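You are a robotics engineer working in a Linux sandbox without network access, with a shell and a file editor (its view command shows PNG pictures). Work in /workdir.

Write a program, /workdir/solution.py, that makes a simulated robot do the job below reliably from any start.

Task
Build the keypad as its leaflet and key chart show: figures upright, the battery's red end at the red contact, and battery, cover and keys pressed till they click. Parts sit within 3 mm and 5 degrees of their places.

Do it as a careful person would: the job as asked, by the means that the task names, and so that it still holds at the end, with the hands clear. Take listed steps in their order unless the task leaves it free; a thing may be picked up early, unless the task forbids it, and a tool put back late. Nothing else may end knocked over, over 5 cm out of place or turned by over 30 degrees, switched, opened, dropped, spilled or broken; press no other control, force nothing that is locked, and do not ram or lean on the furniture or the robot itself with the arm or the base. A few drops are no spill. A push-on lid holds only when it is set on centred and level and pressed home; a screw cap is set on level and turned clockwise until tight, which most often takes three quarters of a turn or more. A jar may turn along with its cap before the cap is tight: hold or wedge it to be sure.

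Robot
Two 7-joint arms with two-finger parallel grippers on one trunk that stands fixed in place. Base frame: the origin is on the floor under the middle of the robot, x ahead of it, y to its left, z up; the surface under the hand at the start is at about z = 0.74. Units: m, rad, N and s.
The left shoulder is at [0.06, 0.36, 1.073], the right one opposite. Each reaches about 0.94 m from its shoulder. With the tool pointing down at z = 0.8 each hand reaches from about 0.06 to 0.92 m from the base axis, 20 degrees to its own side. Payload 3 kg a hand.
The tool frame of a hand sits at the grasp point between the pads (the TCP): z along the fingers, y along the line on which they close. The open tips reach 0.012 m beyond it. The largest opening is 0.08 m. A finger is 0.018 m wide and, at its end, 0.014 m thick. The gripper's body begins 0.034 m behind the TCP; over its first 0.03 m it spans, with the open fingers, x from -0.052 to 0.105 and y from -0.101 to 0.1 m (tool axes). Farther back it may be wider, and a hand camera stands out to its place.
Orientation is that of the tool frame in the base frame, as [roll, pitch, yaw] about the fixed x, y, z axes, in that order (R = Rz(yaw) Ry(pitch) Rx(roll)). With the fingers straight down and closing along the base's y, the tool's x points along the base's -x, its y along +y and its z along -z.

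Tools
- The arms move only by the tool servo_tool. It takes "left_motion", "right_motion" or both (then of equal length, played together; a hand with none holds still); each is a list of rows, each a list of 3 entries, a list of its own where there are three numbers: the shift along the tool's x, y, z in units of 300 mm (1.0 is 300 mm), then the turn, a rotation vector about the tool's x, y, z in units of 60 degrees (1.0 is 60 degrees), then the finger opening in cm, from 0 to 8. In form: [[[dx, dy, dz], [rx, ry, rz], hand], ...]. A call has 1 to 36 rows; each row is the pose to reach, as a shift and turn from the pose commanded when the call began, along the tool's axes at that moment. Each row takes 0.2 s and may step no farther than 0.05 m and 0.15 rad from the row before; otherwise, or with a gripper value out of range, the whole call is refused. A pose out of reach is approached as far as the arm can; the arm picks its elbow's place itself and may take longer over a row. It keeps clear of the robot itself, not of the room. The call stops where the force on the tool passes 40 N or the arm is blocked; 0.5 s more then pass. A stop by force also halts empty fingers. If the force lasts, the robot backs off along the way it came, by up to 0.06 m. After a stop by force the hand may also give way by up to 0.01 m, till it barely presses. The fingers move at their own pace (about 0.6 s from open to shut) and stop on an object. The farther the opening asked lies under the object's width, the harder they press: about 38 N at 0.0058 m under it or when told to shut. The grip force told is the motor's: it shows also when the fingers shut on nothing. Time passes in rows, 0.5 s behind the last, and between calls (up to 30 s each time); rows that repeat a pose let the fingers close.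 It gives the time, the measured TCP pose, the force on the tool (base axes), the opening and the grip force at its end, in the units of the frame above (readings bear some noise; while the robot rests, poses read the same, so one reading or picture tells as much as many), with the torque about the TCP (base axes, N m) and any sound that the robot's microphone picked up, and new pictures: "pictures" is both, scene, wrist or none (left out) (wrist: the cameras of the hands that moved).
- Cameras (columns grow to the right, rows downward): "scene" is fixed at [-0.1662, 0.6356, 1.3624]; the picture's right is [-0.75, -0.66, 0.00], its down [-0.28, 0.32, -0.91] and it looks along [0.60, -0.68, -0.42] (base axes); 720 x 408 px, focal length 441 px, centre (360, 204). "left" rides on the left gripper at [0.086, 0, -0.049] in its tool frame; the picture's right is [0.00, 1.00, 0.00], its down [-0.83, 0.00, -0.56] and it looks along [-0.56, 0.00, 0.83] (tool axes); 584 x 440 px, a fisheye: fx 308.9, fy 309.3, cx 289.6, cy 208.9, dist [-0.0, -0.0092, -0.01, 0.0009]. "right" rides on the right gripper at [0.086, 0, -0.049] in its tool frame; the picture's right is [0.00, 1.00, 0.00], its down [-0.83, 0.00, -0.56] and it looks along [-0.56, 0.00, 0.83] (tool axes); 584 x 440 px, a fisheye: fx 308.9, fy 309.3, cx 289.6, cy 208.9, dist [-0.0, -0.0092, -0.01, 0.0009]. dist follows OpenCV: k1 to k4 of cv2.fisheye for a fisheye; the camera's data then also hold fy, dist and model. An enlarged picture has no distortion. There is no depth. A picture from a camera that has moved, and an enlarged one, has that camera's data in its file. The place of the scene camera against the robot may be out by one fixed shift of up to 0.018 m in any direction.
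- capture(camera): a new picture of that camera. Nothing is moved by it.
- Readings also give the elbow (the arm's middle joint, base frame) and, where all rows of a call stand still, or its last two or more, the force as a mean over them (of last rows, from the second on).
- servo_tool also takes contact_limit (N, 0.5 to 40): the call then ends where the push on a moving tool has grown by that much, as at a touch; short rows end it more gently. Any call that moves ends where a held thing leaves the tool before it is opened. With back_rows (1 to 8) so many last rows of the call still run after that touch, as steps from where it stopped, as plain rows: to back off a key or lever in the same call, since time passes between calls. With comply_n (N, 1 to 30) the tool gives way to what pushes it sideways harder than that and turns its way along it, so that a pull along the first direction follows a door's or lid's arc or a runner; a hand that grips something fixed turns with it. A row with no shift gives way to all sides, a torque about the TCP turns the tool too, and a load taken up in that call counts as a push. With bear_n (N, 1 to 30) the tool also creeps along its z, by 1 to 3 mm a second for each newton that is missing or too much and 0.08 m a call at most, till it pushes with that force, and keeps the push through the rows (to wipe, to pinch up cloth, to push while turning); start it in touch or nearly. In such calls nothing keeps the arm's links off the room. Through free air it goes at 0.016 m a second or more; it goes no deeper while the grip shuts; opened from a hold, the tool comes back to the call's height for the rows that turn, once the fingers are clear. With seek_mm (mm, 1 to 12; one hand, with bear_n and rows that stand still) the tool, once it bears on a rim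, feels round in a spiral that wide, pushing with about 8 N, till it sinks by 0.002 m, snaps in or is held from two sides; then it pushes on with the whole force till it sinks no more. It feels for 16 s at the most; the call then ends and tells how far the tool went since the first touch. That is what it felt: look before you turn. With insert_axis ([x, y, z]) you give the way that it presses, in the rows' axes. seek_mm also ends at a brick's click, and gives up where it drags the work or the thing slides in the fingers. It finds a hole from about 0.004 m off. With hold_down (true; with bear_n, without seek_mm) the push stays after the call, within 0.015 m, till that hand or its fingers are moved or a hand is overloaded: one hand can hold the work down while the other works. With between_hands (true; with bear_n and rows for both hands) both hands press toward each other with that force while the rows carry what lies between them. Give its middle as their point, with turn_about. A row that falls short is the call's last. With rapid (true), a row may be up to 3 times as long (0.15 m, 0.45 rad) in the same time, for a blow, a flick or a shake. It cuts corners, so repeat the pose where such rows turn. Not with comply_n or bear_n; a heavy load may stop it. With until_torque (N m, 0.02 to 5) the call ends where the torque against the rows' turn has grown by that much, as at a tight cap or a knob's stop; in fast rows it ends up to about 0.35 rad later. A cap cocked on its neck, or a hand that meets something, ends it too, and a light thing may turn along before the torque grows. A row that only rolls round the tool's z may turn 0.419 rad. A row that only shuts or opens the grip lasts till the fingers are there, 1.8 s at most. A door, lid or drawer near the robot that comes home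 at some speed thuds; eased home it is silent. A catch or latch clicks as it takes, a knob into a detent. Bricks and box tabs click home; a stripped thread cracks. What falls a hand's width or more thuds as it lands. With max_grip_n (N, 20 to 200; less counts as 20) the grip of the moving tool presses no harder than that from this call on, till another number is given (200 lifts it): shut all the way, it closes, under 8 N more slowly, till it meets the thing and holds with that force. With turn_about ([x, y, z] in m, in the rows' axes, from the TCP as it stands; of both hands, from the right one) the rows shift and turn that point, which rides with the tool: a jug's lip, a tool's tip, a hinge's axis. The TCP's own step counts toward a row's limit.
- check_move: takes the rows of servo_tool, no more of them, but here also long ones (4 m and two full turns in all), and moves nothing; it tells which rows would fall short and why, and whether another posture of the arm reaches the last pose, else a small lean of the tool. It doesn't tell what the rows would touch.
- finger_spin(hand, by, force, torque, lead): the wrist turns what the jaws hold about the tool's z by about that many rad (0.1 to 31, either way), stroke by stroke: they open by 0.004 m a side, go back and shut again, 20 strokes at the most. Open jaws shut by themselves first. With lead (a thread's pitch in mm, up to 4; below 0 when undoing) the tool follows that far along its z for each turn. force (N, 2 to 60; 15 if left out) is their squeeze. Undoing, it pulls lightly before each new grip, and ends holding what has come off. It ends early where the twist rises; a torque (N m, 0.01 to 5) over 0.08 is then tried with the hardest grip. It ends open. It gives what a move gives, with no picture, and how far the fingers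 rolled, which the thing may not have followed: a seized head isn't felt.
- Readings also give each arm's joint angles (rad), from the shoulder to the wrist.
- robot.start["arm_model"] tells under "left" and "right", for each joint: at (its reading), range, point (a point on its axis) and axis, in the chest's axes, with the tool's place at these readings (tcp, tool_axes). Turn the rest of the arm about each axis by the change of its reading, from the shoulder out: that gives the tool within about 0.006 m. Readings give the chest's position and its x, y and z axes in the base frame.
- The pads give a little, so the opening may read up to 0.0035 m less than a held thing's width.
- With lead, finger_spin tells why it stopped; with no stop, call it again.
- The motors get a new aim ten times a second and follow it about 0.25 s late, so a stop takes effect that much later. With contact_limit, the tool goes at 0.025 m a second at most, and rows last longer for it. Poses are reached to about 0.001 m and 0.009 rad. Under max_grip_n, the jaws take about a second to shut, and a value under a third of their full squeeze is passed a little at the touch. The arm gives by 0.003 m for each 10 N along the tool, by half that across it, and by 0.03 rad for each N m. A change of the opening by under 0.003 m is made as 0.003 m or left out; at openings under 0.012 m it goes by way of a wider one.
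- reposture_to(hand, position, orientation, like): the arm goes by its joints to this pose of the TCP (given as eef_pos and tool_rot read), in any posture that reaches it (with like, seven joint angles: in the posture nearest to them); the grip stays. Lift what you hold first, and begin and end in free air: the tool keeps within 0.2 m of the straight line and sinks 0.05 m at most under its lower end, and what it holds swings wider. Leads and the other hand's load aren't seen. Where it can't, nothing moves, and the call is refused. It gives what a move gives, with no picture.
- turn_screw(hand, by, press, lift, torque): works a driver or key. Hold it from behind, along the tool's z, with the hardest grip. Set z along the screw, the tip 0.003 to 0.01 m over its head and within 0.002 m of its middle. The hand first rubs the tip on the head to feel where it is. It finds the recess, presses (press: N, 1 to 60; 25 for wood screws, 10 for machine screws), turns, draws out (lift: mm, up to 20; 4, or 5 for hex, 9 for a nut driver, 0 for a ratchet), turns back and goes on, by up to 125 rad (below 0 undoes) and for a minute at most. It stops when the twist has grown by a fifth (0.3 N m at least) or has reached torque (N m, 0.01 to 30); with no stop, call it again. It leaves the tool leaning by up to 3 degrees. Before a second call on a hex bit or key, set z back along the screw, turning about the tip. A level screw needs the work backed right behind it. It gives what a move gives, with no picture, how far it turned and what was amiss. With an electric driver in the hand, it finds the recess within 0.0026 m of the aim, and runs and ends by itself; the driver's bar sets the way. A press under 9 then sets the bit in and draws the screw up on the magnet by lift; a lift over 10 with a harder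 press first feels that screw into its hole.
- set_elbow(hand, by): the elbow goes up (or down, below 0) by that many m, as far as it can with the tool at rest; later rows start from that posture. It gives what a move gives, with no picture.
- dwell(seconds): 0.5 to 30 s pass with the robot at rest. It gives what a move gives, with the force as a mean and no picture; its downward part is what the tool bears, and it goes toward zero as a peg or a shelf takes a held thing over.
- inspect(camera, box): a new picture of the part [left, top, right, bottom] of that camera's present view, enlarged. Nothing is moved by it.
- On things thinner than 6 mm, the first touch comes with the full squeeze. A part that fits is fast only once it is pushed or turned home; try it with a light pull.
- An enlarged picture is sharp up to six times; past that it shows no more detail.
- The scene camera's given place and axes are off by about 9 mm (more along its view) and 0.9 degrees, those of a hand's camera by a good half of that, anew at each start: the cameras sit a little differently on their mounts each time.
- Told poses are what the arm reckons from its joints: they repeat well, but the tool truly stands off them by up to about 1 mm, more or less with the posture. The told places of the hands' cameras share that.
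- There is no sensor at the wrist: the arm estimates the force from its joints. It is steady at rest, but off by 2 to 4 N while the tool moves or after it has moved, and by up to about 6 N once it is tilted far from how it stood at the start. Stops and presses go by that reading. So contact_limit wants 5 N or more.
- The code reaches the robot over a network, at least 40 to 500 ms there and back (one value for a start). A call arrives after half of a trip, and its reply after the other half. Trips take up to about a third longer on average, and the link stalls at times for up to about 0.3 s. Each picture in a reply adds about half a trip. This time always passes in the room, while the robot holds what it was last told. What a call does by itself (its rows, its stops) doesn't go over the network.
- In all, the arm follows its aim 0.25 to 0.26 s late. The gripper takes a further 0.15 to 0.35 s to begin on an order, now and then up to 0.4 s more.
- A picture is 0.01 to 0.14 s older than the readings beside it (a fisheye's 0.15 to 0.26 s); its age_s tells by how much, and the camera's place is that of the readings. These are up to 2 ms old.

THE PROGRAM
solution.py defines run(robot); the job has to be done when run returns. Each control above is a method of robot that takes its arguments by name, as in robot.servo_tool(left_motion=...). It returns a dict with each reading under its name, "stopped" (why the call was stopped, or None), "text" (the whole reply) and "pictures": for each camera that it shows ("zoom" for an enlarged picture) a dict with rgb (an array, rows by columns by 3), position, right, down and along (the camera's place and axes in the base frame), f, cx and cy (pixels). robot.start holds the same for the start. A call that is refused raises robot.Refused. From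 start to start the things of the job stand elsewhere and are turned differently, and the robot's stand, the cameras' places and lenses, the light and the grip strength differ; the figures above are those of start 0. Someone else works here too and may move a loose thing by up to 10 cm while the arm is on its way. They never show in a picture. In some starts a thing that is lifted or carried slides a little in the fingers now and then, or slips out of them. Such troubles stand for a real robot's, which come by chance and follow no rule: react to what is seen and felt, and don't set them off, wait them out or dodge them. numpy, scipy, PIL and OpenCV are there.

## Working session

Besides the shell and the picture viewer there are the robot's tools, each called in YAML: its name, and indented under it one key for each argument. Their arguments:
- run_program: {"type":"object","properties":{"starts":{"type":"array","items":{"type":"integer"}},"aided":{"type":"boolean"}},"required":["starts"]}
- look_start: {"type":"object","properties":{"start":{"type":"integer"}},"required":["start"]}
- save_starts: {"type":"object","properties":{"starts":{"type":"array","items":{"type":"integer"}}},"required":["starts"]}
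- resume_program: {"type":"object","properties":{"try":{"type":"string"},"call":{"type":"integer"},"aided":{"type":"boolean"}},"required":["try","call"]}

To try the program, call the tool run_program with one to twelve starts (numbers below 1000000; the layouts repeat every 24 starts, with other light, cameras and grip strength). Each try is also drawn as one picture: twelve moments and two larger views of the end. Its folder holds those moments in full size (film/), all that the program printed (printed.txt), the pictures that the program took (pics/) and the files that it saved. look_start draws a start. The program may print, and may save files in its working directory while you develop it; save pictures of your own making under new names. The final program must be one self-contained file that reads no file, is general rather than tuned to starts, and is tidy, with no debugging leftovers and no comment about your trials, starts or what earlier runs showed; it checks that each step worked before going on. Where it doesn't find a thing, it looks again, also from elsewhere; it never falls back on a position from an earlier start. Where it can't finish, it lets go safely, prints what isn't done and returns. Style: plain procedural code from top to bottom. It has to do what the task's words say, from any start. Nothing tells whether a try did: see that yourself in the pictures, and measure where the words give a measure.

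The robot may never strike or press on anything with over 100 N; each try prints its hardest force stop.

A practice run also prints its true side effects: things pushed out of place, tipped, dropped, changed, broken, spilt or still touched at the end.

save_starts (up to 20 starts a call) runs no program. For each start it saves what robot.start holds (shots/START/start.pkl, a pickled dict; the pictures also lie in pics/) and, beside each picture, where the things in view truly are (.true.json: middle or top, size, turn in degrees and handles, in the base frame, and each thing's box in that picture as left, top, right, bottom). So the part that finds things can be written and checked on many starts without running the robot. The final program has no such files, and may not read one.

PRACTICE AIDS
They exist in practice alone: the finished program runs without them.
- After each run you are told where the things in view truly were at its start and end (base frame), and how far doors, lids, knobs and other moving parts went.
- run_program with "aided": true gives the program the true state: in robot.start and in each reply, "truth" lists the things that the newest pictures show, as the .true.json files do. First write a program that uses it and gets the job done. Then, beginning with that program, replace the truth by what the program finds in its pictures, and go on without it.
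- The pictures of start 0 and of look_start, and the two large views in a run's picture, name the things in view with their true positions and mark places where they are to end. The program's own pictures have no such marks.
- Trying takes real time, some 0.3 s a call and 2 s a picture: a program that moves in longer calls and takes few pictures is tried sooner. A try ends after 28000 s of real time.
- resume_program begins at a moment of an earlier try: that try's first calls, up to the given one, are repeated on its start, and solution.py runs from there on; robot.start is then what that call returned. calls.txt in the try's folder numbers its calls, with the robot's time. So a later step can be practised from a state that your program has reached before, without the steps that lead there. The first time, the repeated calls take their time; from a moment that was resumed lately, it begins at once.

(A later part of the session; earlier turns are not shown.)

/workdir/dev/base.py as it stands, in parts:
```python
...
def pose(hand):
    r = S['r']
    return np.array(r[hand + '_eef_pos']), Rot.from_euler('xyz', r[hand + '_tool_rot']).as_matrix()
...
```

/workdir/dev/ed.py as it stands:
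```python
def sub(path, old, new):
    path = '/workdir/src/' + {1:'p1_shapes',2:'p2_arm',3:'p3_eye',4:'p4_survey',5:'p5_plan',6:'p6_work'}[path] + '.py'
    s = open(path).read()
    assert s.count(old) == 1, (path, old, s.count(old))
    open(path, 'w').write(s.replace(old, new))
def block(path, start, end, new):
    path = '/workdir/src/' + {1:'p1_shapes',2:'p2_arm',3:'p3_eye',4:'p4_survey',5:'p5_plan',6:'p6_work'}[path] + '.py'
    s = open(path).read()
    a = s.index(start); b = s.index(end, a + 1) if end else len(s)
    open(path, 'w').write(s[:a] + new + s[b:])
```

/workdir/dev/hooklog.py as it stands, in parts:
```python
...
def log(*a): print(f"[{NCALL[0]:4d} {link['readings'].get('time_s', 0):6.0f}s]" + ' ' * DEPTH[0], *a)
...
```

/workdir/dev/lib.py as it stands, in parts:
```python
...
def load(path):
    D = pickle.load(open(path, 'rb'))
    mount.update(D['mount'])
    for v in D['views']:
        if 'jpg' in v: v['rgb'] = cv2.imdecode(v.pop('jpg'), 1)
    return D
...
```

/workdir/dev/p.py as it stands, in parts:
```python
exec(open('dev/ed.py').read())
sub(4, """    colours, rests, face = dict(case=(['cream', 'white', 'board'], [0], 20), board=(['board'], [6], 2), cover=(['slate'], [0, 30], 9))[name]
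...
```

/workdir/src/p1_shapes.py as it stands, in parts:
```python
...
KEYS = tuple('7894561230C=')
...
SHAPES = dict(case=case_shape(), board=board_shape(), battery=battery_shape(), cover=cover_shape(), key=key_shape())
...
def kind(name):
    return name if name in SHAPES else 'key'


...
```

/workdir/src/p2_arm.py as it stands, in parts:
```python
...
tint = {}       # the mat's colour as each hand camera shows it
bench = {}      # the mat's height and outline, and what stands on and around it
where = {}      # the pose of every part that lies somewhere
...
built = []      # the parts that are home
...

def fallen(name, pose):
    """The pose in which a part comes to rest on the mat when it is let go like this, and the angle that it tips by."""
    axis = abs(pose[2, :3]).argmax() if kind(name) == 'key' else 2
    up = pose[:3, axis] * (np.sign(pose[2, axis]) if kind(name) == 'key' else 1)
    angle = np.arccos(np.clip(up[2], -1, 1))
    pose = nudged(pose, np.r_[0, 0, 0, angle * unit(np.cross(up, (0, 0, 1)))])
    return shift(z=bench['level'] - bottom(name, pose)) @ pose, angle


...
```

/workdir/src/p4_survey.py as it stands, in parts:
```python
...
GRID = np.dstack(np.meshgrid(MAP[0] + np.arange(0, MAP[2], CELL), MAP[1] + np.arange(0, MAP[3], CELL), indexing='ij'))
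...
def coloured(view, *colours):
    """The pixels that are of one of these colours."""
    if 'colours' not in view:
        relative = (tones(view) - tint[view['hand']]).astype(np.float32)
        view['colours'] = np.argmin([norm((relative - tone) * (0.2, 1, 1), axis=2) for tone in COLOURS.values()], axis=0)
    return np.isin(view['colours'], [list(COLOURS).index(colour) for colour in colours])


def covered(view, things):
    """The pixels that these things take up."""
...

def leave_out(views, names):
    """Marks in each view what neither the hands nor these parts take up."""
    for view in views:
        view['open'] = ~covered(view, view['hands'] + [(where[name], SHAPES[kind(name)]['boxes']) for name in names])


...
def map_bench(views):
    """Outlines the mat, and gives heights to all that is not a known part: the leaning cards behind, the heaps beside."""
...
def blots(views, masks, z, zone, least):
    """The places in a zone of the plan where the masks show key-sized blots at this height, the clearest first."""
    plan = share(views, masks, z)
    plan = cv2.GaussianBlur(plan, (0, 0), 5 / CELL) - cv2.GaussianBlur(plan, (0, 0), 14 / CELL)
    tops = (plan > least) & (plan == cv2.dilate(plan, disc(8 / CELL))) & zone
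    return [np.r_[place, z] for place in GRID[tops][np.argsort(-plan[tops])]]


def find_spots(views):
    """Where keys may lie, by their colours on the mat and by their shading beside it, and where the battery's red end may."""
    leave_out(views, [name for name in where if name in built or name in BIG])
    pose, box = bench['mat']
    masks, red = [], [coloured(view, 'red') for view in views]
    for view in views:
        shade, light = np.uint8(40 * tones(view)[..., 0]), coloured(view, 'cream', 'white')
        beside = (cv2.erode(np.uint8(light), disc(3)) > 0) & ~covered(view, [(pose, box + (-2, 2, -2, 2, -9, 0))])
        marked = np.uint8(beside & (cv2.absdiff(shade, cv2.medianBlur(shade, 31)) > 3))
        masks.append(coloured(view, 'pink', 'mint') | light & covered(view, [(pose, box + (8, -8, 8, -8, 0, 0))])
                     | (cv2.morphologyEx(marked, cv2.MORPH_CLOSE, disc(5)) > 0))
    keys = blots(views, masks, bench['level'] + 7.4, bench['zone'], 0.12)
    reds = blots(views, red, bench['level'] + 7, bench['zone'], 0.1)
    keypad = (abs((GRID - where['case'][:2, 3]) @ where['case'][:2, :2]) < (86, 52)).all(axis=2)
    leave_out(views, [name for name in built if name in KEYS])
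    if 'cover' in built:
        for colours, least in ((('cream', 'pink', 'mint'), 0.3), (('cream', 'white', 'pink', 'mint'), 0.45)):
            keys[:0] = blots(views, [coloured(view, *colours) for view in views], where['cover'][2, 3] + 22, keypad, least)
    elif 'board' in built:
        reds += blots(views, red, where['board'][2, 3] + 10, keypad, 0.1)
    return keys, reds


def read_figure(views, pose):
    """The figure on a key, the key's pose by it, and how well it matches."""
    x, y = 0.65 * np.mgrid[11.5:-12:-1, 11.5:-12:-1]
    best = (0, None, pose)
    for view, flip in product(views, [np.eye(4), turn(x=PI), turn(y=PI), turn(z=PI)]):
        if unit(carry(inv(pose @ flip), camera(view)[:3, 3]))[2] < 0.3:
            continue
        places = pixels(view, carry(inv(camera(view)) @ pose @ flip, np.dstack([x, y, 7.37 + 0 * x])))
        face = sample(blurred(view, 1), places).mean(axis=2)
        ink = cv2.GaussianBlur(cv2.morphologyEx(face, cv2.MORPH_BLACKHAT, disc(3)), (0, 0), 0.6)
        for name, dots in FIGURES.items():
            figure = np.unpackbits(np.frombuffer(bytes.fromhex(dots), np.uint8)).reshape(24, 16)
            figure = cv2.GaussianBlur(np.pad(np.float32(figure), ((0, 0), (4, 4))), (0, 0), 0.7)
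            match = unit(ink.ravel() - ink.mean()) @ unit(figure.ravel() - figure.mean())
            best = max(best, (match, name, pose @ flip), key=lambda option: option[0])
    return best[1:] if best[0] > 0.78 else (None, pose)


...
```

```bash
cd /workdir && sed -n 18,75p runs/032_start43/log.txt | cut -c1-230; grep -n "~" runs/032_start4[02]/log.txt | cut -c1-200 | head -30
```

```text
[  83    220s]  = examine_key ([610.  158.  757.4]) (=, <[606.8 155.8 756.4] [-0.  0. 74.]>) sc [0.99, 0.99] v33 err [-0.2 -0.2  0.4] [-0.3 -0.   0. ] tilt 0
[  85    224s]  = examine_key ([836.  406.  757.4]) (7, <[837.7 409.  756.1] [  0.  -0. 121.]>) sc [0.97, 0.98] v34 err [-0.3 -0.   0.1] [0.4 0.1 0.5] tilt 0
[  85    224s] pick (board, {hand: left, grip: <[55.5  0.  24.5] [ -0. 163.  -0.]>, width: 53.80, opening: 63.80, cost: 0.30})
[  87    229s]  = look_again (left, board) None <[815.7 275.1 758.6] [-0.  0.  0.]>sc [0.69, 0.7] v35err [-0.3  0.1 -0.4] [-0.2  0.   0.1] tilt 0
[  96    244s] place (left, 53.80)
[  99    252s]  = watch (right, left, <[55.3  0.3 24.2] [  0. 163.   1.]>) 1.58 [ 0.46  1.45 53.66 -0.3   0.04  0.04]sc [0.71, 0.85] v36err [0.6 0.7 0. ] [-0.1 -0.1  0.1] tilt 0
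[ 105    261s]  = watch (right, left, <[55.3  0.3 24.2] [  0. 163.   1.]>) 0.41 [-0.03 -0.27 14.05  0.18 -0.26  0.1 ]sc [0.78, 0.86] v37err [0.3 0.6 0.6] [ 0.1 -0.3  0.2] tilt 0
[ 111    274s] = look_at_seat (board, left) None [-0.37 -0.22 -0.75 -0.18 -0.01  0.18]sc [0.95, 0.77] v38err [-0.4 -0.4 -0.4] [-0.2  0.1  0.2] tilt 0
[ 111    274s] pick (battery, {hand: left, grip: <[-0.  -2.5 12.3] [-108. -108.  -33.]>, width: 14.00, opening: 21.00, cost: 1.82})
[ 115    286s]  = look_again (left, battery) None <[899.9 208.5 754.6] [ -1.   1. -92.]>sc [0.79] v39err [-0.1 -0.5 -1.4] [ 0.   0.8 -0.1] tilt 0
[ 121    298s] place (left, 14.00)
[ 123    302s]  = watch (left, left, <[ 0.  -2.8 12. ] [-108. -108.  -33.]>) 1.30 [-0.62  0.73 51.3  -1.48 -0.23 -0.83]sc [0.75, 0.68, 0.68] v40err [-0.  -0.2  0.2] [-1.5  0.  -0.6] tilt 3
[ 131    313s]  = watch (left, left, <[ 0.  -2.8 12. ] [-108. -108.  -33.]>) 0.37 [ 0.12  0.28 14.46  0.25 -0.01  0.21]sc [0.73, 0.77] v41err [-0.2  0.4 -0.3] [ 0.3  0.  -0.6] tilt 2
[ 132    317s]    * servo_tool  ['heard: snap'] {'left': ([752.1, 101.5, 781.8], 12.8)}
[ 135    322s] = look_at_seat (battery, left) None clicked
[ 135    322s] set_aside (7)
[ 135    322s]  pick (7, {hand: left, grip: <[-0.2  0.   8.3] [ -0. 177.   0.]>, width: 26.73, opening: 34.73, cost: 1.25})
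[ 139    338s]   = look_again (left, 7) None <[837.9 409.  756.3] [  0.  -0. 122.]>sc [0.96] v42err [-0.1 -0.   0.3] [ 0.4 -0.   0.7] tilt 0
[ 147    353s]  put_down (left, <[651.8 -14.  765.7] [  0. 177.  -0.]>, 34.73)
[ 154    369s]   = examine_key ([651.4 -14.  756.3]) (7, <[651.7 -14.2 756.3] [-0. -0. 33.]>) sc [0.93, 0.93] v43 err [-0.3 -0.2  0.3] [ 0.  -0.2  0.2] tilt 0
[ 154    369s] set_aside (9)
[ 154    369s]  pick (9, {hand: left, grip: <[-2.1 -0.  19.2] [-174.   -0.  -47.]>, width: 26.76, opening: 34.76, cost: 4.43})
[ 157    382s]   = look_again (left, 9) None <[894.3  81.1 756.2] [-0. -0. 22.]>sc [0.99] v44err [0.3 0.1 0.2] [-0.2 -0.4 -0.2] tilt 0
[ 162    390s]     ~ servo_tool left swivel 61 [ 0.24  1.45  0.2   0.65 -0.38  0.53 -2.88] [892.  82. 776.] dt 1
[ 166    397s]  put_down (left, <[653.2 -91.9 776.6] [  76. -131.   21.]>, 34.76)
[ 167    400s]     * servo_tool 7 (left hand): the held thing left the tool; the commanded pose is now the measured one [] {'left': ([759.1, 112.7, 840.0], 0.0)}
[ 167    400s]   !! 9 slipped out of the left hand sc [] v44
Looking again: 9 slipped out of the left hand.
[ 171    412s] take_stock (9)
[ 191    461s]  = locate_big (cover) None <[815.5 -65.  749.8] [-0. -0.  0.]>sc [0.74] v53err [0.5 0.  0.8] [-0.3 -0.2  0. ] tilt 0
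[ 193    465s]  = locate_big (case) None <[740.1 105.2 749.9] [ 0. -0.  0.]>sc [0.92] v54err [0.1 0.2 0.9] [ 0. -0.  0.] tilt 0
[ 195    468s]  = locate_big (board) None <[741.5 104.6 760.6] [-0. -0.  0.]>sc [0.66, 0.66] v55err [ 0.5 -0.4  0.6] [-0.2 -0.   0. ] tilt 0
[ 203    495s]  = examine_key ([770.  302.  756.4]) (None, None) sc [0.27, 0.29, 0.47, 0.28] v58 
[ 209    515s]  = examine_key ([770.  248.  756.4]) (None, None) sc [0.24, 0.38, 0.4, 0.23] v61 
[ 211    523s]  = examine_key ([860.  246.  756.4]) (None, None) sc [0.22, 0.23, 0.34] v62 
[ 218    546s]  = examine_key ([860.  304.  756.4]) (None, None) sc [0.2, 0.47, 0.48, 0.2] v65 
[ 225    572s]  = examine_key ([542.  434.  756.4]) (None, None) sc [0.32, 0.37, 0.51, 0.26] v68 
[ 231    593s]  = examine_key ([608.  488.  756.4]) (None, None) sc [0.23, 0.2, 0.43, 0.26] v71 
[ 238    618s]  = examine_key ([632.  490.  756.4]) (None, None) sc [0.27, 0.3, 0.43, 0.25] v74 
[ 240    625s]  = examine_key ([584.  434.  756.4]) (None, None) sc [0.15, 0.12, 0.28] v75 
[ 246    646s]     ~ crowded way left 4 13
[ 246    646s]     ~ crowded way left 3 13
[ 246    646s]     ~ crowded way left 4 13
[ 246    646s]     ~ crowded way left 5 15
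[ 246    646s]     ~ crowded way left 6 17
[ 246    646s]     ~ crowded way left 5 19
[ 246    646s]     ~ crowded way left 9 23
[ 246    646s]     ~ crowded way left 15 27
[ 246    646s]     ~ crowded way left 18 32
[ 246    646s]     ~ crowded way left 2 44
[ 246    646s]     ~ crowded way left 2 44
[ 246    646s]     ~ crowded way left 2 44
[ 246    646s]     ~ crowded way left 3 46
[ 246    646s]     ~ crowded way left 4 48
[ 246    646s]     ~ crowded way left 5 50
[ 246    646s]     ~ crowded way left 7 54
[ 246    646s]     ~ crowded way left 9 58
[ 246    646s]     ~ crowded way left 11 63
runs/032_start40/log.txt:37:[ 141    314s]     ~ servo_tool left swivel 55 [ 0.05  1.34  0.52  0.82 -0.89  0.54 -2.64] [901.  95. 829.] dt 2
runs/032_start40/log.txt:38:[ 142    315s]     ~ servo_tool left swivel 57 [ 0.06  1.35  0.52  0.8  -0.89  0.55 -2.64] [902.  95. 830.] dt 1
runs/032_start40/log.txt:39:[ 143    316s]     ~ servo_tool left swivel 56 [ 0.06  1.35  0.52  0.81 -0.89  0.54 -2.63] [902.  96. 829.] dt 1
runs/032_start40/log.txt:40:[ 144    319s]     ~ servo_tool left swivel 108 [ 0.12  1.54  0.52  0.58 -0.85  0.54 -2.72] [901.  96. 773.] dt 3
runs/032_start40/log.txt:41:[ 145    320s]     ~ servo_tool left swivel 116 [ 0.13  1.54  0.52  0.57 -0.84  0.55 -2.73] [902.  95. 775.] dt 1
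runs/032_start40/log.txt:42:[ 146    321s]     ~ servo_tool left swivel 120 [ 0.13  1.55  0.52  0.56 -0.84  0.55 -2.72] [902.  95. 774.] dt 1
runs/032_start40/log.txt:43:[ 147    323s]     ~ servo_tool left swivel 122 [ 0.13  1.55  0.52  0.55 -0.84  0.55 -2.73] [902.  96. 775.] dt 2
runs/032_start42/log.txt:28:[ 113    245s]     ~ servo_tool left swivel 55 [ 0.02  1.33  0.7   0.8  -0.93  0.95 -2.53] [864. 100. 828.] dt 2
runs/032_start42/log.txt:30:[ 115    247s]     ~ servo_tool left swivel 56 [ 0.02  1.33  0.7   0.78 -0.92  0.95 -2.53] [865. 100. 829.] dt 2
runs/032_start42/log.txt:31:[ 116    248s]     ~ servo_tool left swivel 55 [ 0.02  1.33  0.7   0.8  -0.93  0.94 -2.52] [865. 100. 828.] dt 1
runs/032_start42/log.txt:32:[ 117    249s]     ~ servo_tool left swivel 56 [ 0.02  1.33  0.7   0.79 -0.92  0.94 -2.52] [865. 100. 827.] dt 1
runs/032_start42/log.txt:33:[ 118    252s]     ~ servo_tool left swivel 78 [ 0.09  1.49  0.67  0.61 -0.91  0.92 -2.58] [865. 101. 767.] dt 3
runs/032_start42/log.txt:34:[ 119    253s]     ~ servo_tool left swivel 86 [ 0.1   1.5   0.67  0.59 -0.9   0.92 -2.59] [865. 100. 766.] dt 1
runs/032_start42/log.txt:35:[ 120    254s]     ~ servo_tool left swivel 80 [ 0.09  1.49  0.67  0.61 -0.91  0.92 -2.58] [865. 101. 766.] dt 1
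runs/032_start42/log.txt:36:[ 121    255s]     ~ servo_tool left swivel 80 [ 0.1   1.49  0.67  0.61 -0.91  0.92 -2.58] [865.  99. 766.] dt 1
runs/032_start42/log.txt:37:[ 122    256s]     ~ servo_tool left swivel 80 [ 0.1   1.49  0.67  0.61 -0.91  0.92 -2.58] [865.  99. 766.] dt 1
runs/032_start42/log.txt:54:[ 180    384s]     ~ servo_tool left swivel 89 [ 0.2   1.48  0.42  0.6  -0.52  0.67 -3.05] [875.  57. 772.] dt 3
runs/032_start42/log.txt:55:[ 181    385s]     ~ servo_tool left swivel 122 [ 0.21  1.5   0.41  0.56 -0.51  0.69 -3.06] [876.  56. 773.] dt 1
runs/032_start42/log.txt:56:[ 182    386s]     ~ servo_tool left swivel 103 [ 0.2   1.49  0.42  0.58 -0.51  0.68 -3.06] [875.  57. 773.] dt 1
runs/032_start42/log.txt:57:[ 183    387s]     ~ servo_tool left swivel 103 [ 0.2   1.49  0.42  0.58 -0.51  0.68 -3.06] [875.  57. 773.] dt 1
runs/032_start42/log.txt:58:[ 184    389s]     ~ servo_tool left swivel 103 [ 0.2   1.49  0.42  0.58 -0.51  0.68 -3.06] [875.  57. 773.] dt 2
```

```bash
cd /workdir && cat dev/lib.py | head -80; cat dev/sv.py
```

```text
import sys, pickle, glob, time
src = ''.join(open(f).read() for f in sorted(glob.glob('/workdir/src/p*.py')))
exec(src)
def load(path):
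    D = pickle.load(open(path, 'rb'))
    mount.update(D['mount'])
    for v in D['views']:
        if 'jpg' in v: v['rgb'] = cv2.imdecode(v.pop('jpg'), 1)
    return D
def montage(images, cols, out, scale=1.0, rot=True):
    ims = [cv2.resize(np.ascontiguousarray(i[::-1, ::-1] if rot else i), None, fx=scale, fy=scale, interpolation=cv2.INTER_AREA) for i in images]
    h = max(i.shape[0] for i in ims); w = max(i.shape[1] for i in ims)
    rows = (len(ims) + cols - 1) // cols
    M = np.zeros((rows * h, cols * w, 3), np.uint8)
    for k, i in enumerate(ims):
        M[k // cols * h:k // cols * h + i.shape[0], k % cols * w:k % cols * w + i.shape[1]] = i
    cv2.imwrite(out, M[..., ::-1])
def overlay(view, form, pose, img=None, col=(255, 0, 0), screens=None, reach=1):
    img = view['rgb'].copy() if img is None else img
    pts, planes, w = trace(view, form, pose, reach, screens)
    if len(pts):
        px = pixels(view, carry(inv(camera(view)) @ pose, pts))
        for p in px:
            cv2.circle(img, (int(round(p[0] * 8)), int(round(p[1] * 8))), 8, col, -1, cv2.LINE_AA, 3)
    return img
import json
TN = {'circuit board':'board','battery cell':'battery','keypad cover':'cover','keypad case':'case'}
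TN.update({w+' key cap':k for w,k in zip('zero one two three four five six seven eight nine clear total'.split(),'0123456789C=')})
def truth_of(s):
    T = {}
    for f in glob.glob(f'/workdir/shots/{s}/pics/*.true.json'):
        j = json.load(open(f))
        for t in (j if isinstance(j, list) else j['things']): T[t['name']] = t
    return T
def truth_pose(t):
    n = TN[t['name']]; c = 1000 * np.array(t['centre'])
    if n in ('board', 'cover', 'case'): c[2] = 1000 * t['foot_top_z'][0]
    return shift(*c) @ turn(z=np.radians(t['yaw'] + 90))
def truth_where(s):
    W = {TN[n]: truth_pose(t) for n, t in truth_of(s).items() if n in TN}
    W['case'] = shift(W['board'][0, 3] - 76, W['board'][1, 3] - 170, 749)
    return W
# show views with their fits: sv.py run v v v ...
exec(open('/workdir/dev/lib.py').read())
run = glob.glob(f'/workdir/runs/{sys.argv[1]}*')[0]
D = load(run + '/views.pkl'); ims = []
for n in map(int, sys.argv[2:]):
    v = D['views'][n]; img = v['rgb'].copy()
    for k, (names, pose, sc) in enumerate(v.get('fits', [])):
        overlay(v, SHAPES[kind(names[0])], pose, img, [(255,0,0),(0,0,255),(255,255,0),(255,0,255)][k % 4])
    img = np.ascontiguousarray(img[::-1, ::-1]); cv2.putText(img, str(n), (5, 20), 0, 0.6, (255,255,0), 2); ims.append(img)
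montage(ims, min(3, len(ims)), '/workdir/dev/m.png', 1, rot=False)
```

```bash
cd /workdir && python3 dev/sv.py 032_start43 45 46 50 51 54 55
```

```text
(no output)
```

View /workdir/dev/m.png

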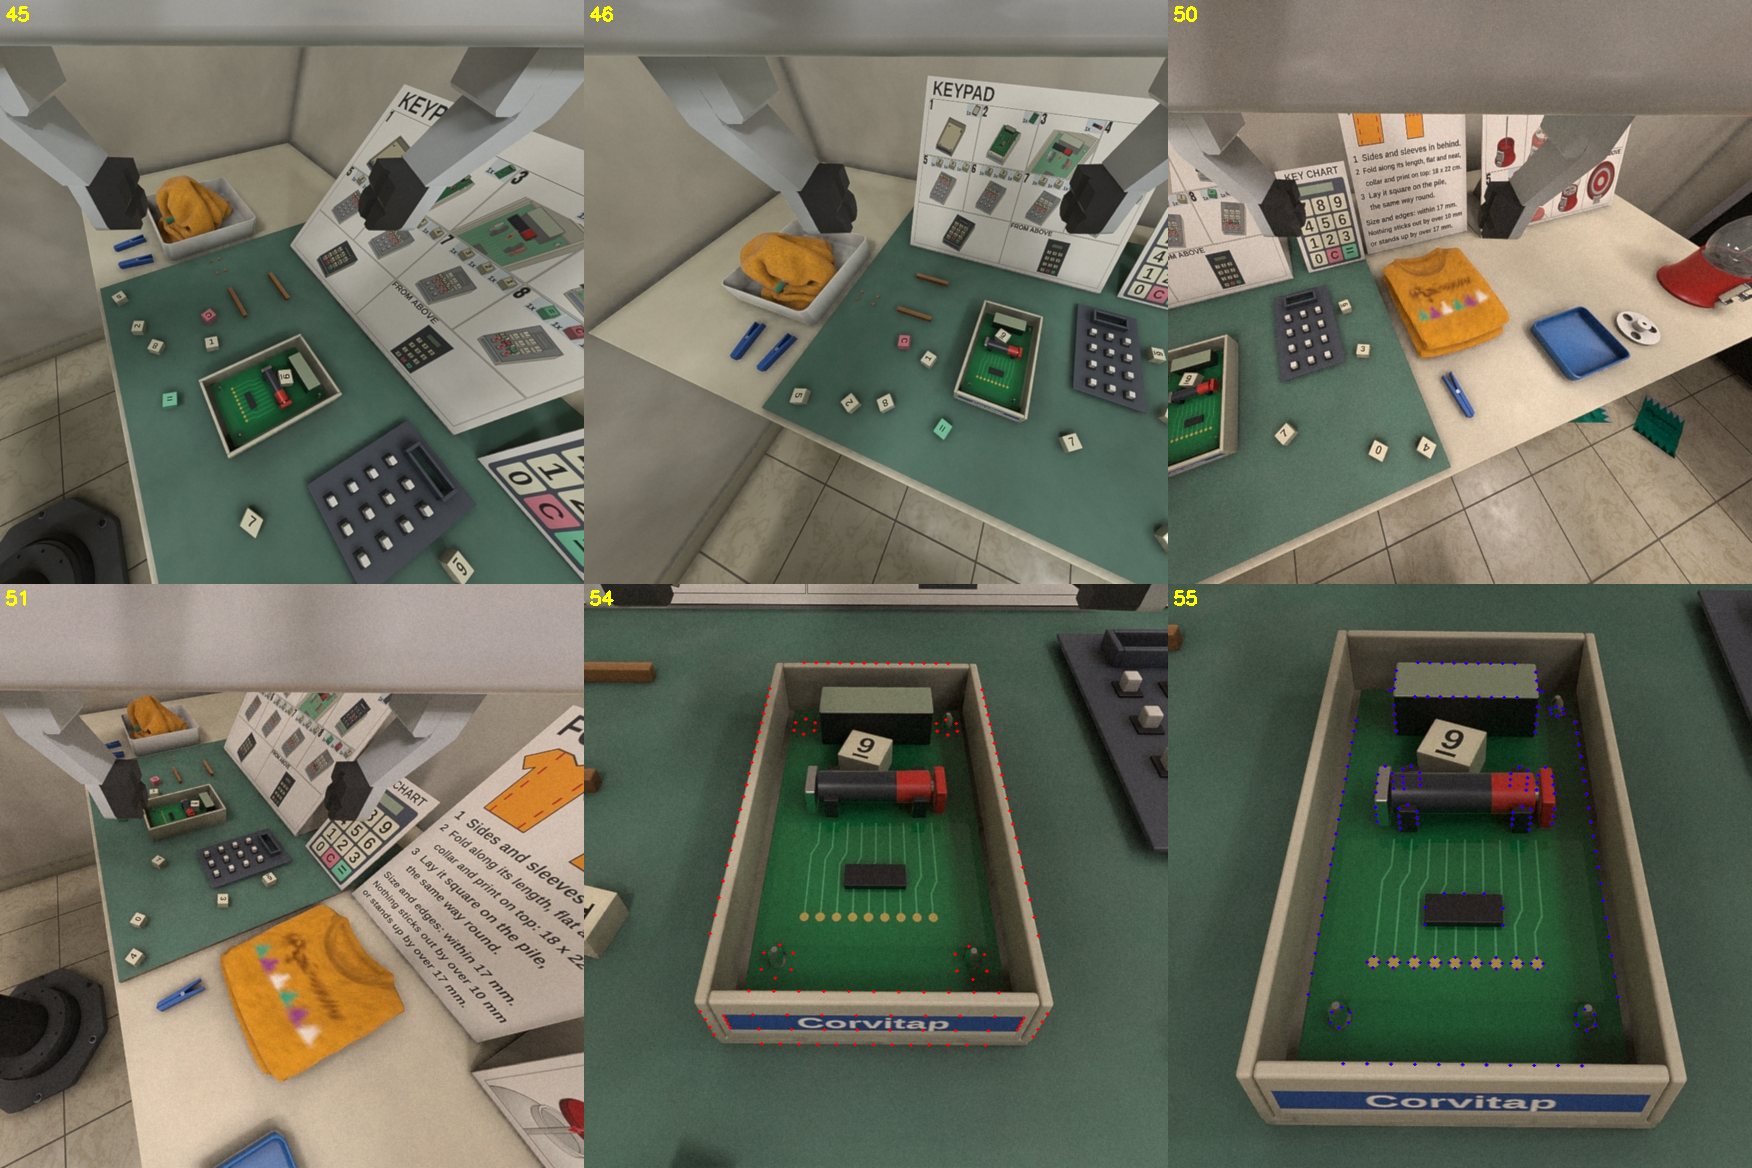

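```bash
cd /workdir && grep -n -B2 "slipped out" runs/02[1-8]*/log.txt runs/03*/log.txt | grep -v "Looking" | cut -c1-210 | head -60; sed -n 55,85p runs/032_start42/log.txt | cut -c1-250
```

```text
runs/026_start1/log.txt-54-[ 192    420s]  = look_again (left, board) None <[791.2 153.  760.2] [-0.  1. -0.]>sc [0.62, 0.63] v59err [-0.8 -1.   0.2] [-0.2  0.6 -0. ] tilt 0
runs/026_start1/log.txt-55-[ 196    427s]    * servo_tool 5 (left hand): the held thing left the tool; the commanded pose is now the measured one [] {'left': ([846.4, 153.5, 833.4], 22.6)}
runs/026_start1/log.txt:56:[ 197    428s]  !! board slipped out of the left hand sc [] v59
--
runs/026_start15/log.txt-103-[ 456   1077s]    * servo_tool 6 (left hand): the held thing left the tool; the commanded pose is now the measured one [] {'left': ([805.7, -14.8, 838.9], 19.5)}
runs/026_start15/log.txt-104-[ 456   1077s] place (left, 62.20)
runs/026_start15/log.txt:105:[ 457   1080s]  !! cover slipped out of the left hand sc [] v161
--
runs/027_start15/log.txt-57-[ 221    456s]  put_down (left, <[590.   98.  773.8] [   0. -154.   -0.]>, 25.00)
runs/027_start15/log.txt-58-[ 224    464s]     * servo_tool 4 (left hand): the held thing left the tool; the commanded pose is now the measured one [] {'left': ([590.1, 98.4, 812.8], 0.0)}
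runs/027_start15/log.txt:59:[ 224    464s]   !! 0 slipped out of the left hand sc [] v64
--
runs/028_start1/log.txt-79-[ 273    521s]  = look_again (left, 4) None <[ 630.2 -107.9  757.2] [  1.  -0. -12.]>sc [0.98] v66err [-0.8 -0.9  1.2] [ 0.5 -0.2  0.1] tilt 0
runs/028_start1/log.txt-80-[ 282    534s]    * servo_tool 6 (left hand): the held thing left the tool; the commanded pose is now the measured one [] {'left': ([630.7, -108.5, 828.8], 2.6)}
runs/028_start1/log.txt:81:[ 282    534s]  !! 4 slipped out of the left hand sc [] v66
--
runs/032_start43/log.txt-42-[ 166    397s]  put_down (left, <[653.2 -91.9 776.6] [  76. -131.   21.]>, 34.76)
runs/032_start43/log.txt-43-[ 167    400s]     * servo_tool 7 (left hand): the held thing left the tool; the commanded pose is now the measured one [] {'left': ([759.1, 112.7, 840.0], 0.0)}
runs/032_start43/log.txt:44:[ 167    400s]   !! 9 slipped out of the left hand sc [] v44
[ 181    385s]     ~ servo_tool left swivel 122 [ 0.21  1.5   0.41  0.56 -0.51  0.69 -3.06] [876.  56. 773.] dt 1
[ 182    386s]     ~ servo_tool left swivel 103 [ 0.2   1.49  0.42  0.58 -0.51  0.68 -3.06] [875.  57. 773.] dt 1
[ 183    387s]     ~ servo_tool left swivel 103 [ 0.2   1.49  0.42  0.58 -0.51  0.68 -3.06] [875.  57. 773.] dt 1
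[ 184    389s]     ~ servo_tool left swivel 103 [ 0.2   1.49  0.42  0.58 -0.51  0.68 -3.06] [875.  57. 773.] dt 2
[ 185    391s]  put_down (left, <[730.3 -95.  774. ] [-164.  -44.  -37.]>, 32.93)
[ 191    403s]   = examine_key ([732.3 -94.7 756.1]) (3, <[737.8 -92.1 755.7] [  0.  -1. -61.]>) sc [0.99, 0.99] v46 err [-0.2 -0.1 -0.3] [-0.1 -0.7  0.2] tilt 0
[ 191    403s] pick (cover, {hand: right, grip: <[-22.5   0.7  25.6] [ 123. -123.    9.]>, width: 39.20, opening: 46.20, cost: 2.03})
[ 196    419s]  = look_again (right, cover) None <[ 847.9 -156.9  749.4] [ 0. -0. 95.]>sc [0.68] v47err [-0.1  0.1  0.4] [ 0.3  0.  -0.5] tilt 0
[ 203    429s] place (right, 39.20)
[ 206    439s]  = watch (left, right, <[-22.8   0.6  25.5] [ 123. -123.    9.]>) 3.78 [-2.01 -2.12 32.12  1.9   0.82 -0.52]sc [0.55, 0.93] v48err [-1.3 -1.1  3. ] [ 2.5  0.8 -0.5] tilt 1
[ 206    439s]     SLID cover [-0.78  0.65  5.45] tilt 1 open 38.1 seen [0.79 1.96 2.64]
[ 213    446s]  = watch (left, right, <[-22.8   0.6  25.5] [ 123. -123.    9.]>) 5.47 [-0.27  2.93 11.    0.74  1.48  1.52]sc [0.52, 0.86] v49err [-2.3  0.7  5. ] [0.7 1.5 1.6] tilt 2
[ 213    446s]     SLID cover [-1.95  1.03  6.12] tilt 2 open 38.1 seen [-1.67  3.25  1.07]
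[ 217    450s]  = watch (left, right, <[-22.8   0.6  25.5] [ 123. -123.    9.]>) 3.72 [ 1.16 -0.83  7.6  -4.2  -0.92 -1.32]sc [0.95, 0.86] v50err [-0.8  0.2  6. ] [-4.1 -1.  -0.3] tilt 4
[ 217    450s]     SLID cover [-2.39  1.01  9.11] tilt 4 open 38.1 seen [-1.36  1.63  3.18]
[ 221    453s]  = watch (left, right, <[-22.8   0.6  25.5] [ 123. -123.    9.]>) 6.31 [-0.53 -0.38 13.85  1.57 -2.77  3.31]sc [0.63, 0.9] v51err [-0.6  0.5  4.9] [ 2.1 -2.8  2.4] tilt 0
[ 221    453s]     SLID cover [0.07 0.98 4.45] tilt 0 open 38.1 seen [ 0.17  1.5  -0.52]
[ 221    453s]  !! cover has slid too far in the fingers sc [] v51
Looking again: cover has slid too far in the fingers.
[ 223    459s] put_down (right, <[ 832.7 -160.1  778.2] [171. -46.  13.]>, 46.10)
[ 230    478s] take_stock (cover)
[ 250    524s]  = locate_big (cover) None <[ 844.4 -140.6  749.3] [ 0. -0. 60.]>sc [0.8] v60err [-0.6 -0.6  0.3] [0.2 0.1 0. ] tilt 0
[ 252    527s]  = locate_big (case) None <[739.6  54.7 749.3] [ 0.  0. -0.]>sc [0.85] v61err [-0.4 -0.3  0.3] [ 0.1  0.1 -0.1] tilt 0
[ 254    529s]  = locate_big (board) None <[741.   54.2 759.5] [-0.  0. -0.]>sc [0.72] v62err [ 0.  -0.8 -0.5] [-0.2  0.3 -0.1] tilt 0
[ 254    529s] pick (cover, {hand: right, grip: <[22.1  0.  27.1] [ -0. 155.   0.]>, width: 62.20, opening: 72.20, cost: 0.91})
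[ 256    536s]  = look_again (right, cover) None <[ 844.1 -140.5  748.8] [ 0.  0. 60.]>sc [0.73] v63err [-0.9 -0.5 -0.2] [ 0.   0.1 -0. ] tilt 0
[ 265    549s] place (right, 62.20)
[ 268    556s]  = watch (left, right, <[22.   0.2 27.7] [ -0. 155.   0.]>) 1.63 [ 1.51  0.05 35.25 -0.14  0.19  0.12]sc [1.0, 0.87] v64err [-0.6 -0.5 -0.4] [0.2 0.3 0.1] tilt 0
[ 274    563s]  = watch (left, right, <[22.   0.2 27.7] [ -0. 155.   0.]>) 2.05 [-0.58  0.92 10.98 -0.33  0.36 -0.55]sc [0.99, 0.87] v65err [-0.5 -0.2 -0.5] [ 0.3  0.1 -0.5] tilt 0
[ 278    566s]  = watch (left, right, <[22.   0.2 27.7] [ -0. 155.   0.]>) 1.00 [ 0.12 -0.11 10.48 -0.27 -0.14  0.48]sc [0.8, 0.88] v66err [-0.6 -0.6  0.4] [ 0.4 -0.5 -0.4] tilt 1
[ 280    568s]  = watch (left, right, <[22.   0.2 27.7] [ -0. 155.   0.]>) 0.36 [ 0.04  0.21  9.8   0.22  0.05 -0.09]sc [0.99, 0.9] v67err [-0.7 -0.3  0.6] [ 0.9 -0.2  0. ] tilt 1
```

```bash
cd /workdir && cat > dev/t27.py <<'E'
import re, glob, collections, numpy as np
S = collections.defaultdict(list)
for f in glob.glob('runs/03*/log.txt') + glob.glob('runs/029*/log.txt'):
    name = None
    for l in open(f):
        m = re.search(r'pick \((\S+),', l)
        if m: name = m.group(1)
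        m = re.search(r'= watch .*sc \[([^\]]*)\] v(\d+)(.*)', l)
        if m:
            sc = [float(x) for x in m.group(1).split(',')]
            S[name if name in ('board', 'cover', 'battery') else 'key'].append((sc[0], len(sc), f[5:16], m.group(2), m.group(3)[:60], sc))
for k, v in S.items():
    v.sort(); a = np.array([x[0] for x in v]); print(k, len(v), np.percentile(a, [0, 5, 10, 25, 50, 90]))
    for x in v[:7]: print('   ', x[2:])
E
python3 dev/t27.py
```

```text
board 44 [0.4   0.473 0.673 0.7   0.71  0.77 ]
    ('030_start5/', '36', 'err [1.6 0.3 4.3] [-0.1 -3.5 -0.5] tilt 3', [0.4, 0.76, 0.88])
    ('030_start6/', '40', 'err [1.3 0.6 0.6] [ 0.5 -0.1 -0.3] tilt 0', [0.41, 0.72, 0.96])
    ('030_start5/', '37', 'err [0.4 0.2 0.2] [-0.1  0.1 -0. ] tilt 0', [0.44, 0.78, 0.89])
    ('031_start36', '36', 'err [ 1.7  2.9 -3.2] [ 0.2  0.3 -0.1] tilt 0', [0.66, 0.84])
    ('030_start6/', '39', 'err [ 1.1 -0.   0.8] [-0.7  0.1 -0.6] tilt 1', [0.67, 0.84])
    ('032_start47', '36', 'err [ 0.2  1.2 -1. ] [-0.   0.3 -0.1] tilt 0', [0.68, 0.88])
    ('032_start47', '39', 'err [ 0.7  0.6 -0.1] [-0.   0.5  0.2] tilt 0', [0.68, 0.91])
battery 42 [0.73   0.731  0.761  0.7825 0.8    0.859 ]
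    ('031_start36', '42', 'err [-0.1 -0.7  1. ] [0.1 0.  0. ] tilt 1', [0.73, 0.73])
    ('032_start43', '41', 'err [-0.2  0.4 -0.3] [ 0.3  0.  -0.6] tilt 2', [0.73, 0.77])
    ('032_start45', '41', 'err [ 0.4 -0.4  0.1] [-0.3 -0.  -0.5] tilt 63', [0.73, 0.7, 0.7])
    ('032_start43', '40', 'err [-0.  -0.2  0.2] [-1.5  0.  -0.6] tilt 3', [0.75, 0.68, 0.68])
    ('029_start10', '44', 'err [-0.5  0.4  0.3] [-0.1  0.  -0.2] tilt 1', [0.76, 0.76])
    ('029_start10', '43', 'err [-0.4  0.3  0.2] [-0.2  0.  -0.2] tilt 1', [0.77, 0.77])
    ('030_start5/', '41', 'err [-0.3  0.3  0.3] [-0.  -0.  -0.7] tilt 0', [0.77, 0.73])
cover 53 [0.52  0.672 0.952 0.98  0.99  0.99 ]
    ('032_start42', '49', 'err [-2.3  0.7  5. ] [0.7 1.5 1.6] tilt 2', [0.52, 0.86])
    ('032_start42', '48', 'err [-1.3 -1.1  3. ] [ 2.5  0.8 -0.5] tilt 1', [0.55, 0.93])
    ('032_start42', '51', 'err [-0.6  0.5  4.9] [ 2.1 -2.8  2.4] tilt 0', [0.63, 0.9])
    ('031_start35', '47', 'err [-0.4  0.2 -0.1] [0.  0.2 0.3] tilt 0', [0.7, 0.83])
    ('032_start42', '66', 'err [-0.6 -0.6  0.4] [ 0.4 -0.5 -0.4] tilt 1', [0.8, 0.88])
    ('032_start42', '50', 'err [-0.8  0.2  6. ] [-4.1 -1.  -0.3] tilt 4', [0.95, 0.86])
    ('031_start33', '63', 'err [0.9 0.8 1.2] [ 0.6 -0.6 -0.1] tilt 1', [0.96, 0.99])
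key 478 [0.44 0.66 0.71 0.78 0.85 0.93]
    ('031_start36', '64', 'err [ 0.1  0.2 -0.9] [ 0.4 -3.7 -0.6] tilt 1', [0.44, 0.62, 0.66])
    ('031_start36', '106', 'err [-0.8 -1.4 -1.7] [10.4 -0.3 -0.3] tilt 1', [0.46, 0.67, 0.83])
    ('031_start36', '110', 'err [-0.5 -1.1 -1.5] [11.4  0.1 -0. ] tilt 1', [0.47, 0.65, 0.83])
    ('031_start36', '62', 'err [-0.3 -0.4 -1. ] [-0.3 -2.5 -0.3] tilt 2', [0.48, 0.69, 0.69])
    ('031_start36', '66', 'err [ 0.3  0.4 -0.3] [ 0.   5.1 -1. ] tilt 4', [0.49, 0.77, 0.69])
    ('032_start42', '95', 'err [ 0.5 -0.3  0.2] [-0.3  1.3  0.1] tilt 3', [0.51, 0.7, 0.71])
    ('031_start36', '80', 'err [-0.5  0.  -0.6] [-0.9 -1.8 -0.3] tilt 3', [0.54, 0.66, 0.72])
```

```bash
cd /workdir && cat dev/ed.py && cat > /tmp/e1.py <<'E'
exec(open('dev/ed.py').read())
sub(2, '''def fallen(name, pose):''', '''def within(name, pose, places, margin):
    """Which places of the plan lie in the outline of a part in this pose, widened by the margin."""
    return (abs((places - pose[:2, 3]) @ pose[:2, :2]) < SHAPES[kind(name)]['bounds'][1:4:2] + margin).all(axis=-1)


def fallen(name, pose):''')
block(4, '''    keypad = (abs((GRID - where['case']''', '''def read_figure''', '''    for name, rise in (('cover', 22), ('board', 9))[:1 if 'cover' in built else 2]:
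        walls = [(where['case'], SHAPES['case']['boxes'][1:]), (where['board'], SHAPES['board']['boxes'][1:2])] * (name == 'board')
        leave_out(views, [key for key in built if key in KEYS], walls)
        z, zone = where[name][2, 3] + rise, within(name, where[name], GRID, 0)
        reds += blots(views, red, z, zone, 0.1)
        for colours, least in ((('cream', 'pink', 'mint'), 0.3), (('cream', 'white', 'pink', 'mint'), 0.45)):
            keys += blots(views, [coloured(view, *colours) for view in views], z, zone, least)
    return keys, reds


''')
sub(4, '''def leave_out(views, names):
    """Marks in each view what neither the hands nor these parts take up."""
    for view in views:
        view['open'] = ~covered(view, view['hands'] + [(where[name], SHAPES[kind(name)]['boxes']) for name in names])''', '''def leave_out(views, names, more=()):
    """Marks in each view what neither the hands, nor these parts, nor any more things take up."""
    for view in views:
        view['open'] = ~covered(view, [*view['hands'], *more, *[(where[name], SHAPES[kind(name)]['boxes']) for name in names]])''')
E
python3 /tmp/e1.py; sed -n '/^def find_spots/,/^def read_figure/p' src/p4*.py
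cat > dev/t28.py <<'E'
# spots on saved surveys: t28.py run first_view
exec(open('/workdir/dev/lib.py').read())
run = glob.glob(f'/workdir/runs/{sys.argv[1]}*')[0]
D = load(run + '/views.pkl'); tint.update(D['tint']); bench.update(D['bench'])
for a in map(int, sys.argv[2:]):
    views = D['views'][a:a + 8]; later = D['views'][min(len(D['views']) - 1, a + (21 if a == 0 else 11))]
    where.clear(); where.update(later['where']); built[:] = later['built']
    map_bench(views)
    keys, reds = find_spots(views)
    print(a, built, len(keys), [k.round().astype(int).tolist() for k in keys if k[2] > 760], 'reds', [k.round().astype(int).tolist() for k in reds])
E
python3 dev/t28.py 032_start43 0 45; for r in 032_start40 032_start42 032_start45 031_start32 031_start38; do python3 dev/t28.py $r 0; done
```

```text
def sub(path, old, new):
    path = '/workdir/src/' + {1:'p1_shapes',2:'p2_arm',3:'p3_eye',4:'p4_survey',5:'p5_plan',6:'p6_work'}[path] + '.py'
    s = open(path).read()
    assert s.count(old) == 1, (path, old, s.count(old))
    open(path, 'w').write(s.replace(old, new))
def block(path, start, end, new):
    path = '/workdir/src/' + {1:'p1_shapes',2:'p2_arm',3:'p3_eye',4:'p4_survey',5:'p5_plan',6:'p6_work'}[path] + '.py'
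    s = open(path).read()
    a = s.index(start); b = s.index(end, a + 1) if end else len(s)
    open(path, 'w').write(s[:a] + new + s[b:])
def find_spots(views):
    """Where keys may lie, by their colours on the mat and by their shading beside it, and where the battery's red end may."""
    leave_out(views, [name for name in where if name in built or name in BIG])
    pose, box = bench['mat']
    masks, red = [], [coloured(view, 'red') for view in views]
    for view in views:
        shade, light = np.uint8(40 * tones(view)[..., 0]), coloured(view, 'cream', 'white')
        beside = (cv2.erode(np.uint8(light), disc(3)) > 0) & ~covered(view, [(pose, box + (-2, 2, -2, 2, -9, 0))])
        marked = np.uint8(beside & (cv2.absdiff(shade, cv2.medianBlur(shade, 31)) > 3))
        masks.append(coloured(view, 'pink', 'mint') | light & covered(view, [(pose, box + (8, -8, 8, -8, 0, 0))])
                     | (cv2.morphologyEx(marked, cv2.MORPH_CLOSE, disc(5)) > 0))
    keys = blots(views, masks, bench['level'] + 7.4, bench['zone'], 0.12)
    reds = blots(views, red, bench['level'] + 7, bench['zone'], 0.1)
    for name, rise in (('cover', 22), ('board', 9))[:1 if 'cover' in built else 2]:
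        walls = [(where['case'], SHAPES['case']['boxes'][1:]), (where['board'], SHAPES['board']['boxes'][1:2])] * (name == 'board')
        leave_out(views, [key for key in built if key in KEYS], walls)
        z, zone = where[name][2, 3] + rise, within(name, where[name], GRID, 0)
        reds += blots(views, red, z, zone, 0.1)
        for colours, least in ((('cream', 'pink', 'mint'), 0.3), (('cream', 'white', 'pink', 'mint'), 0.45)):
            keys += blots(views, [coloured(view, *colours) for view in views], z, zone, least)
    return keys, reds


def read_figure(views, pose):
0 ['case'] 25 [] reds [[886, 210, 756], [828, 248, 768]]
45 ['case', 'board', 'battery'] 26 [[770, 108, 770], [770, 108, 770]] reds [[754, 84, 770]]
0 ['case'] 26 [] reds [[736, 402, 756], [828, 298, 768]]
0 ['case'] 24 [] reds [[884, 100, 756], [828, 198, 767]]
0 ['case'] 21 [] reds [[828, 278, 756], [826, 148, 768]]
0 ['case'] 23 [] reds [[594, 166, 756], [828, 250, 767]]
0 ['case'] 23 [] reds [[596, 156, 756], [828, 100, 768]]
```

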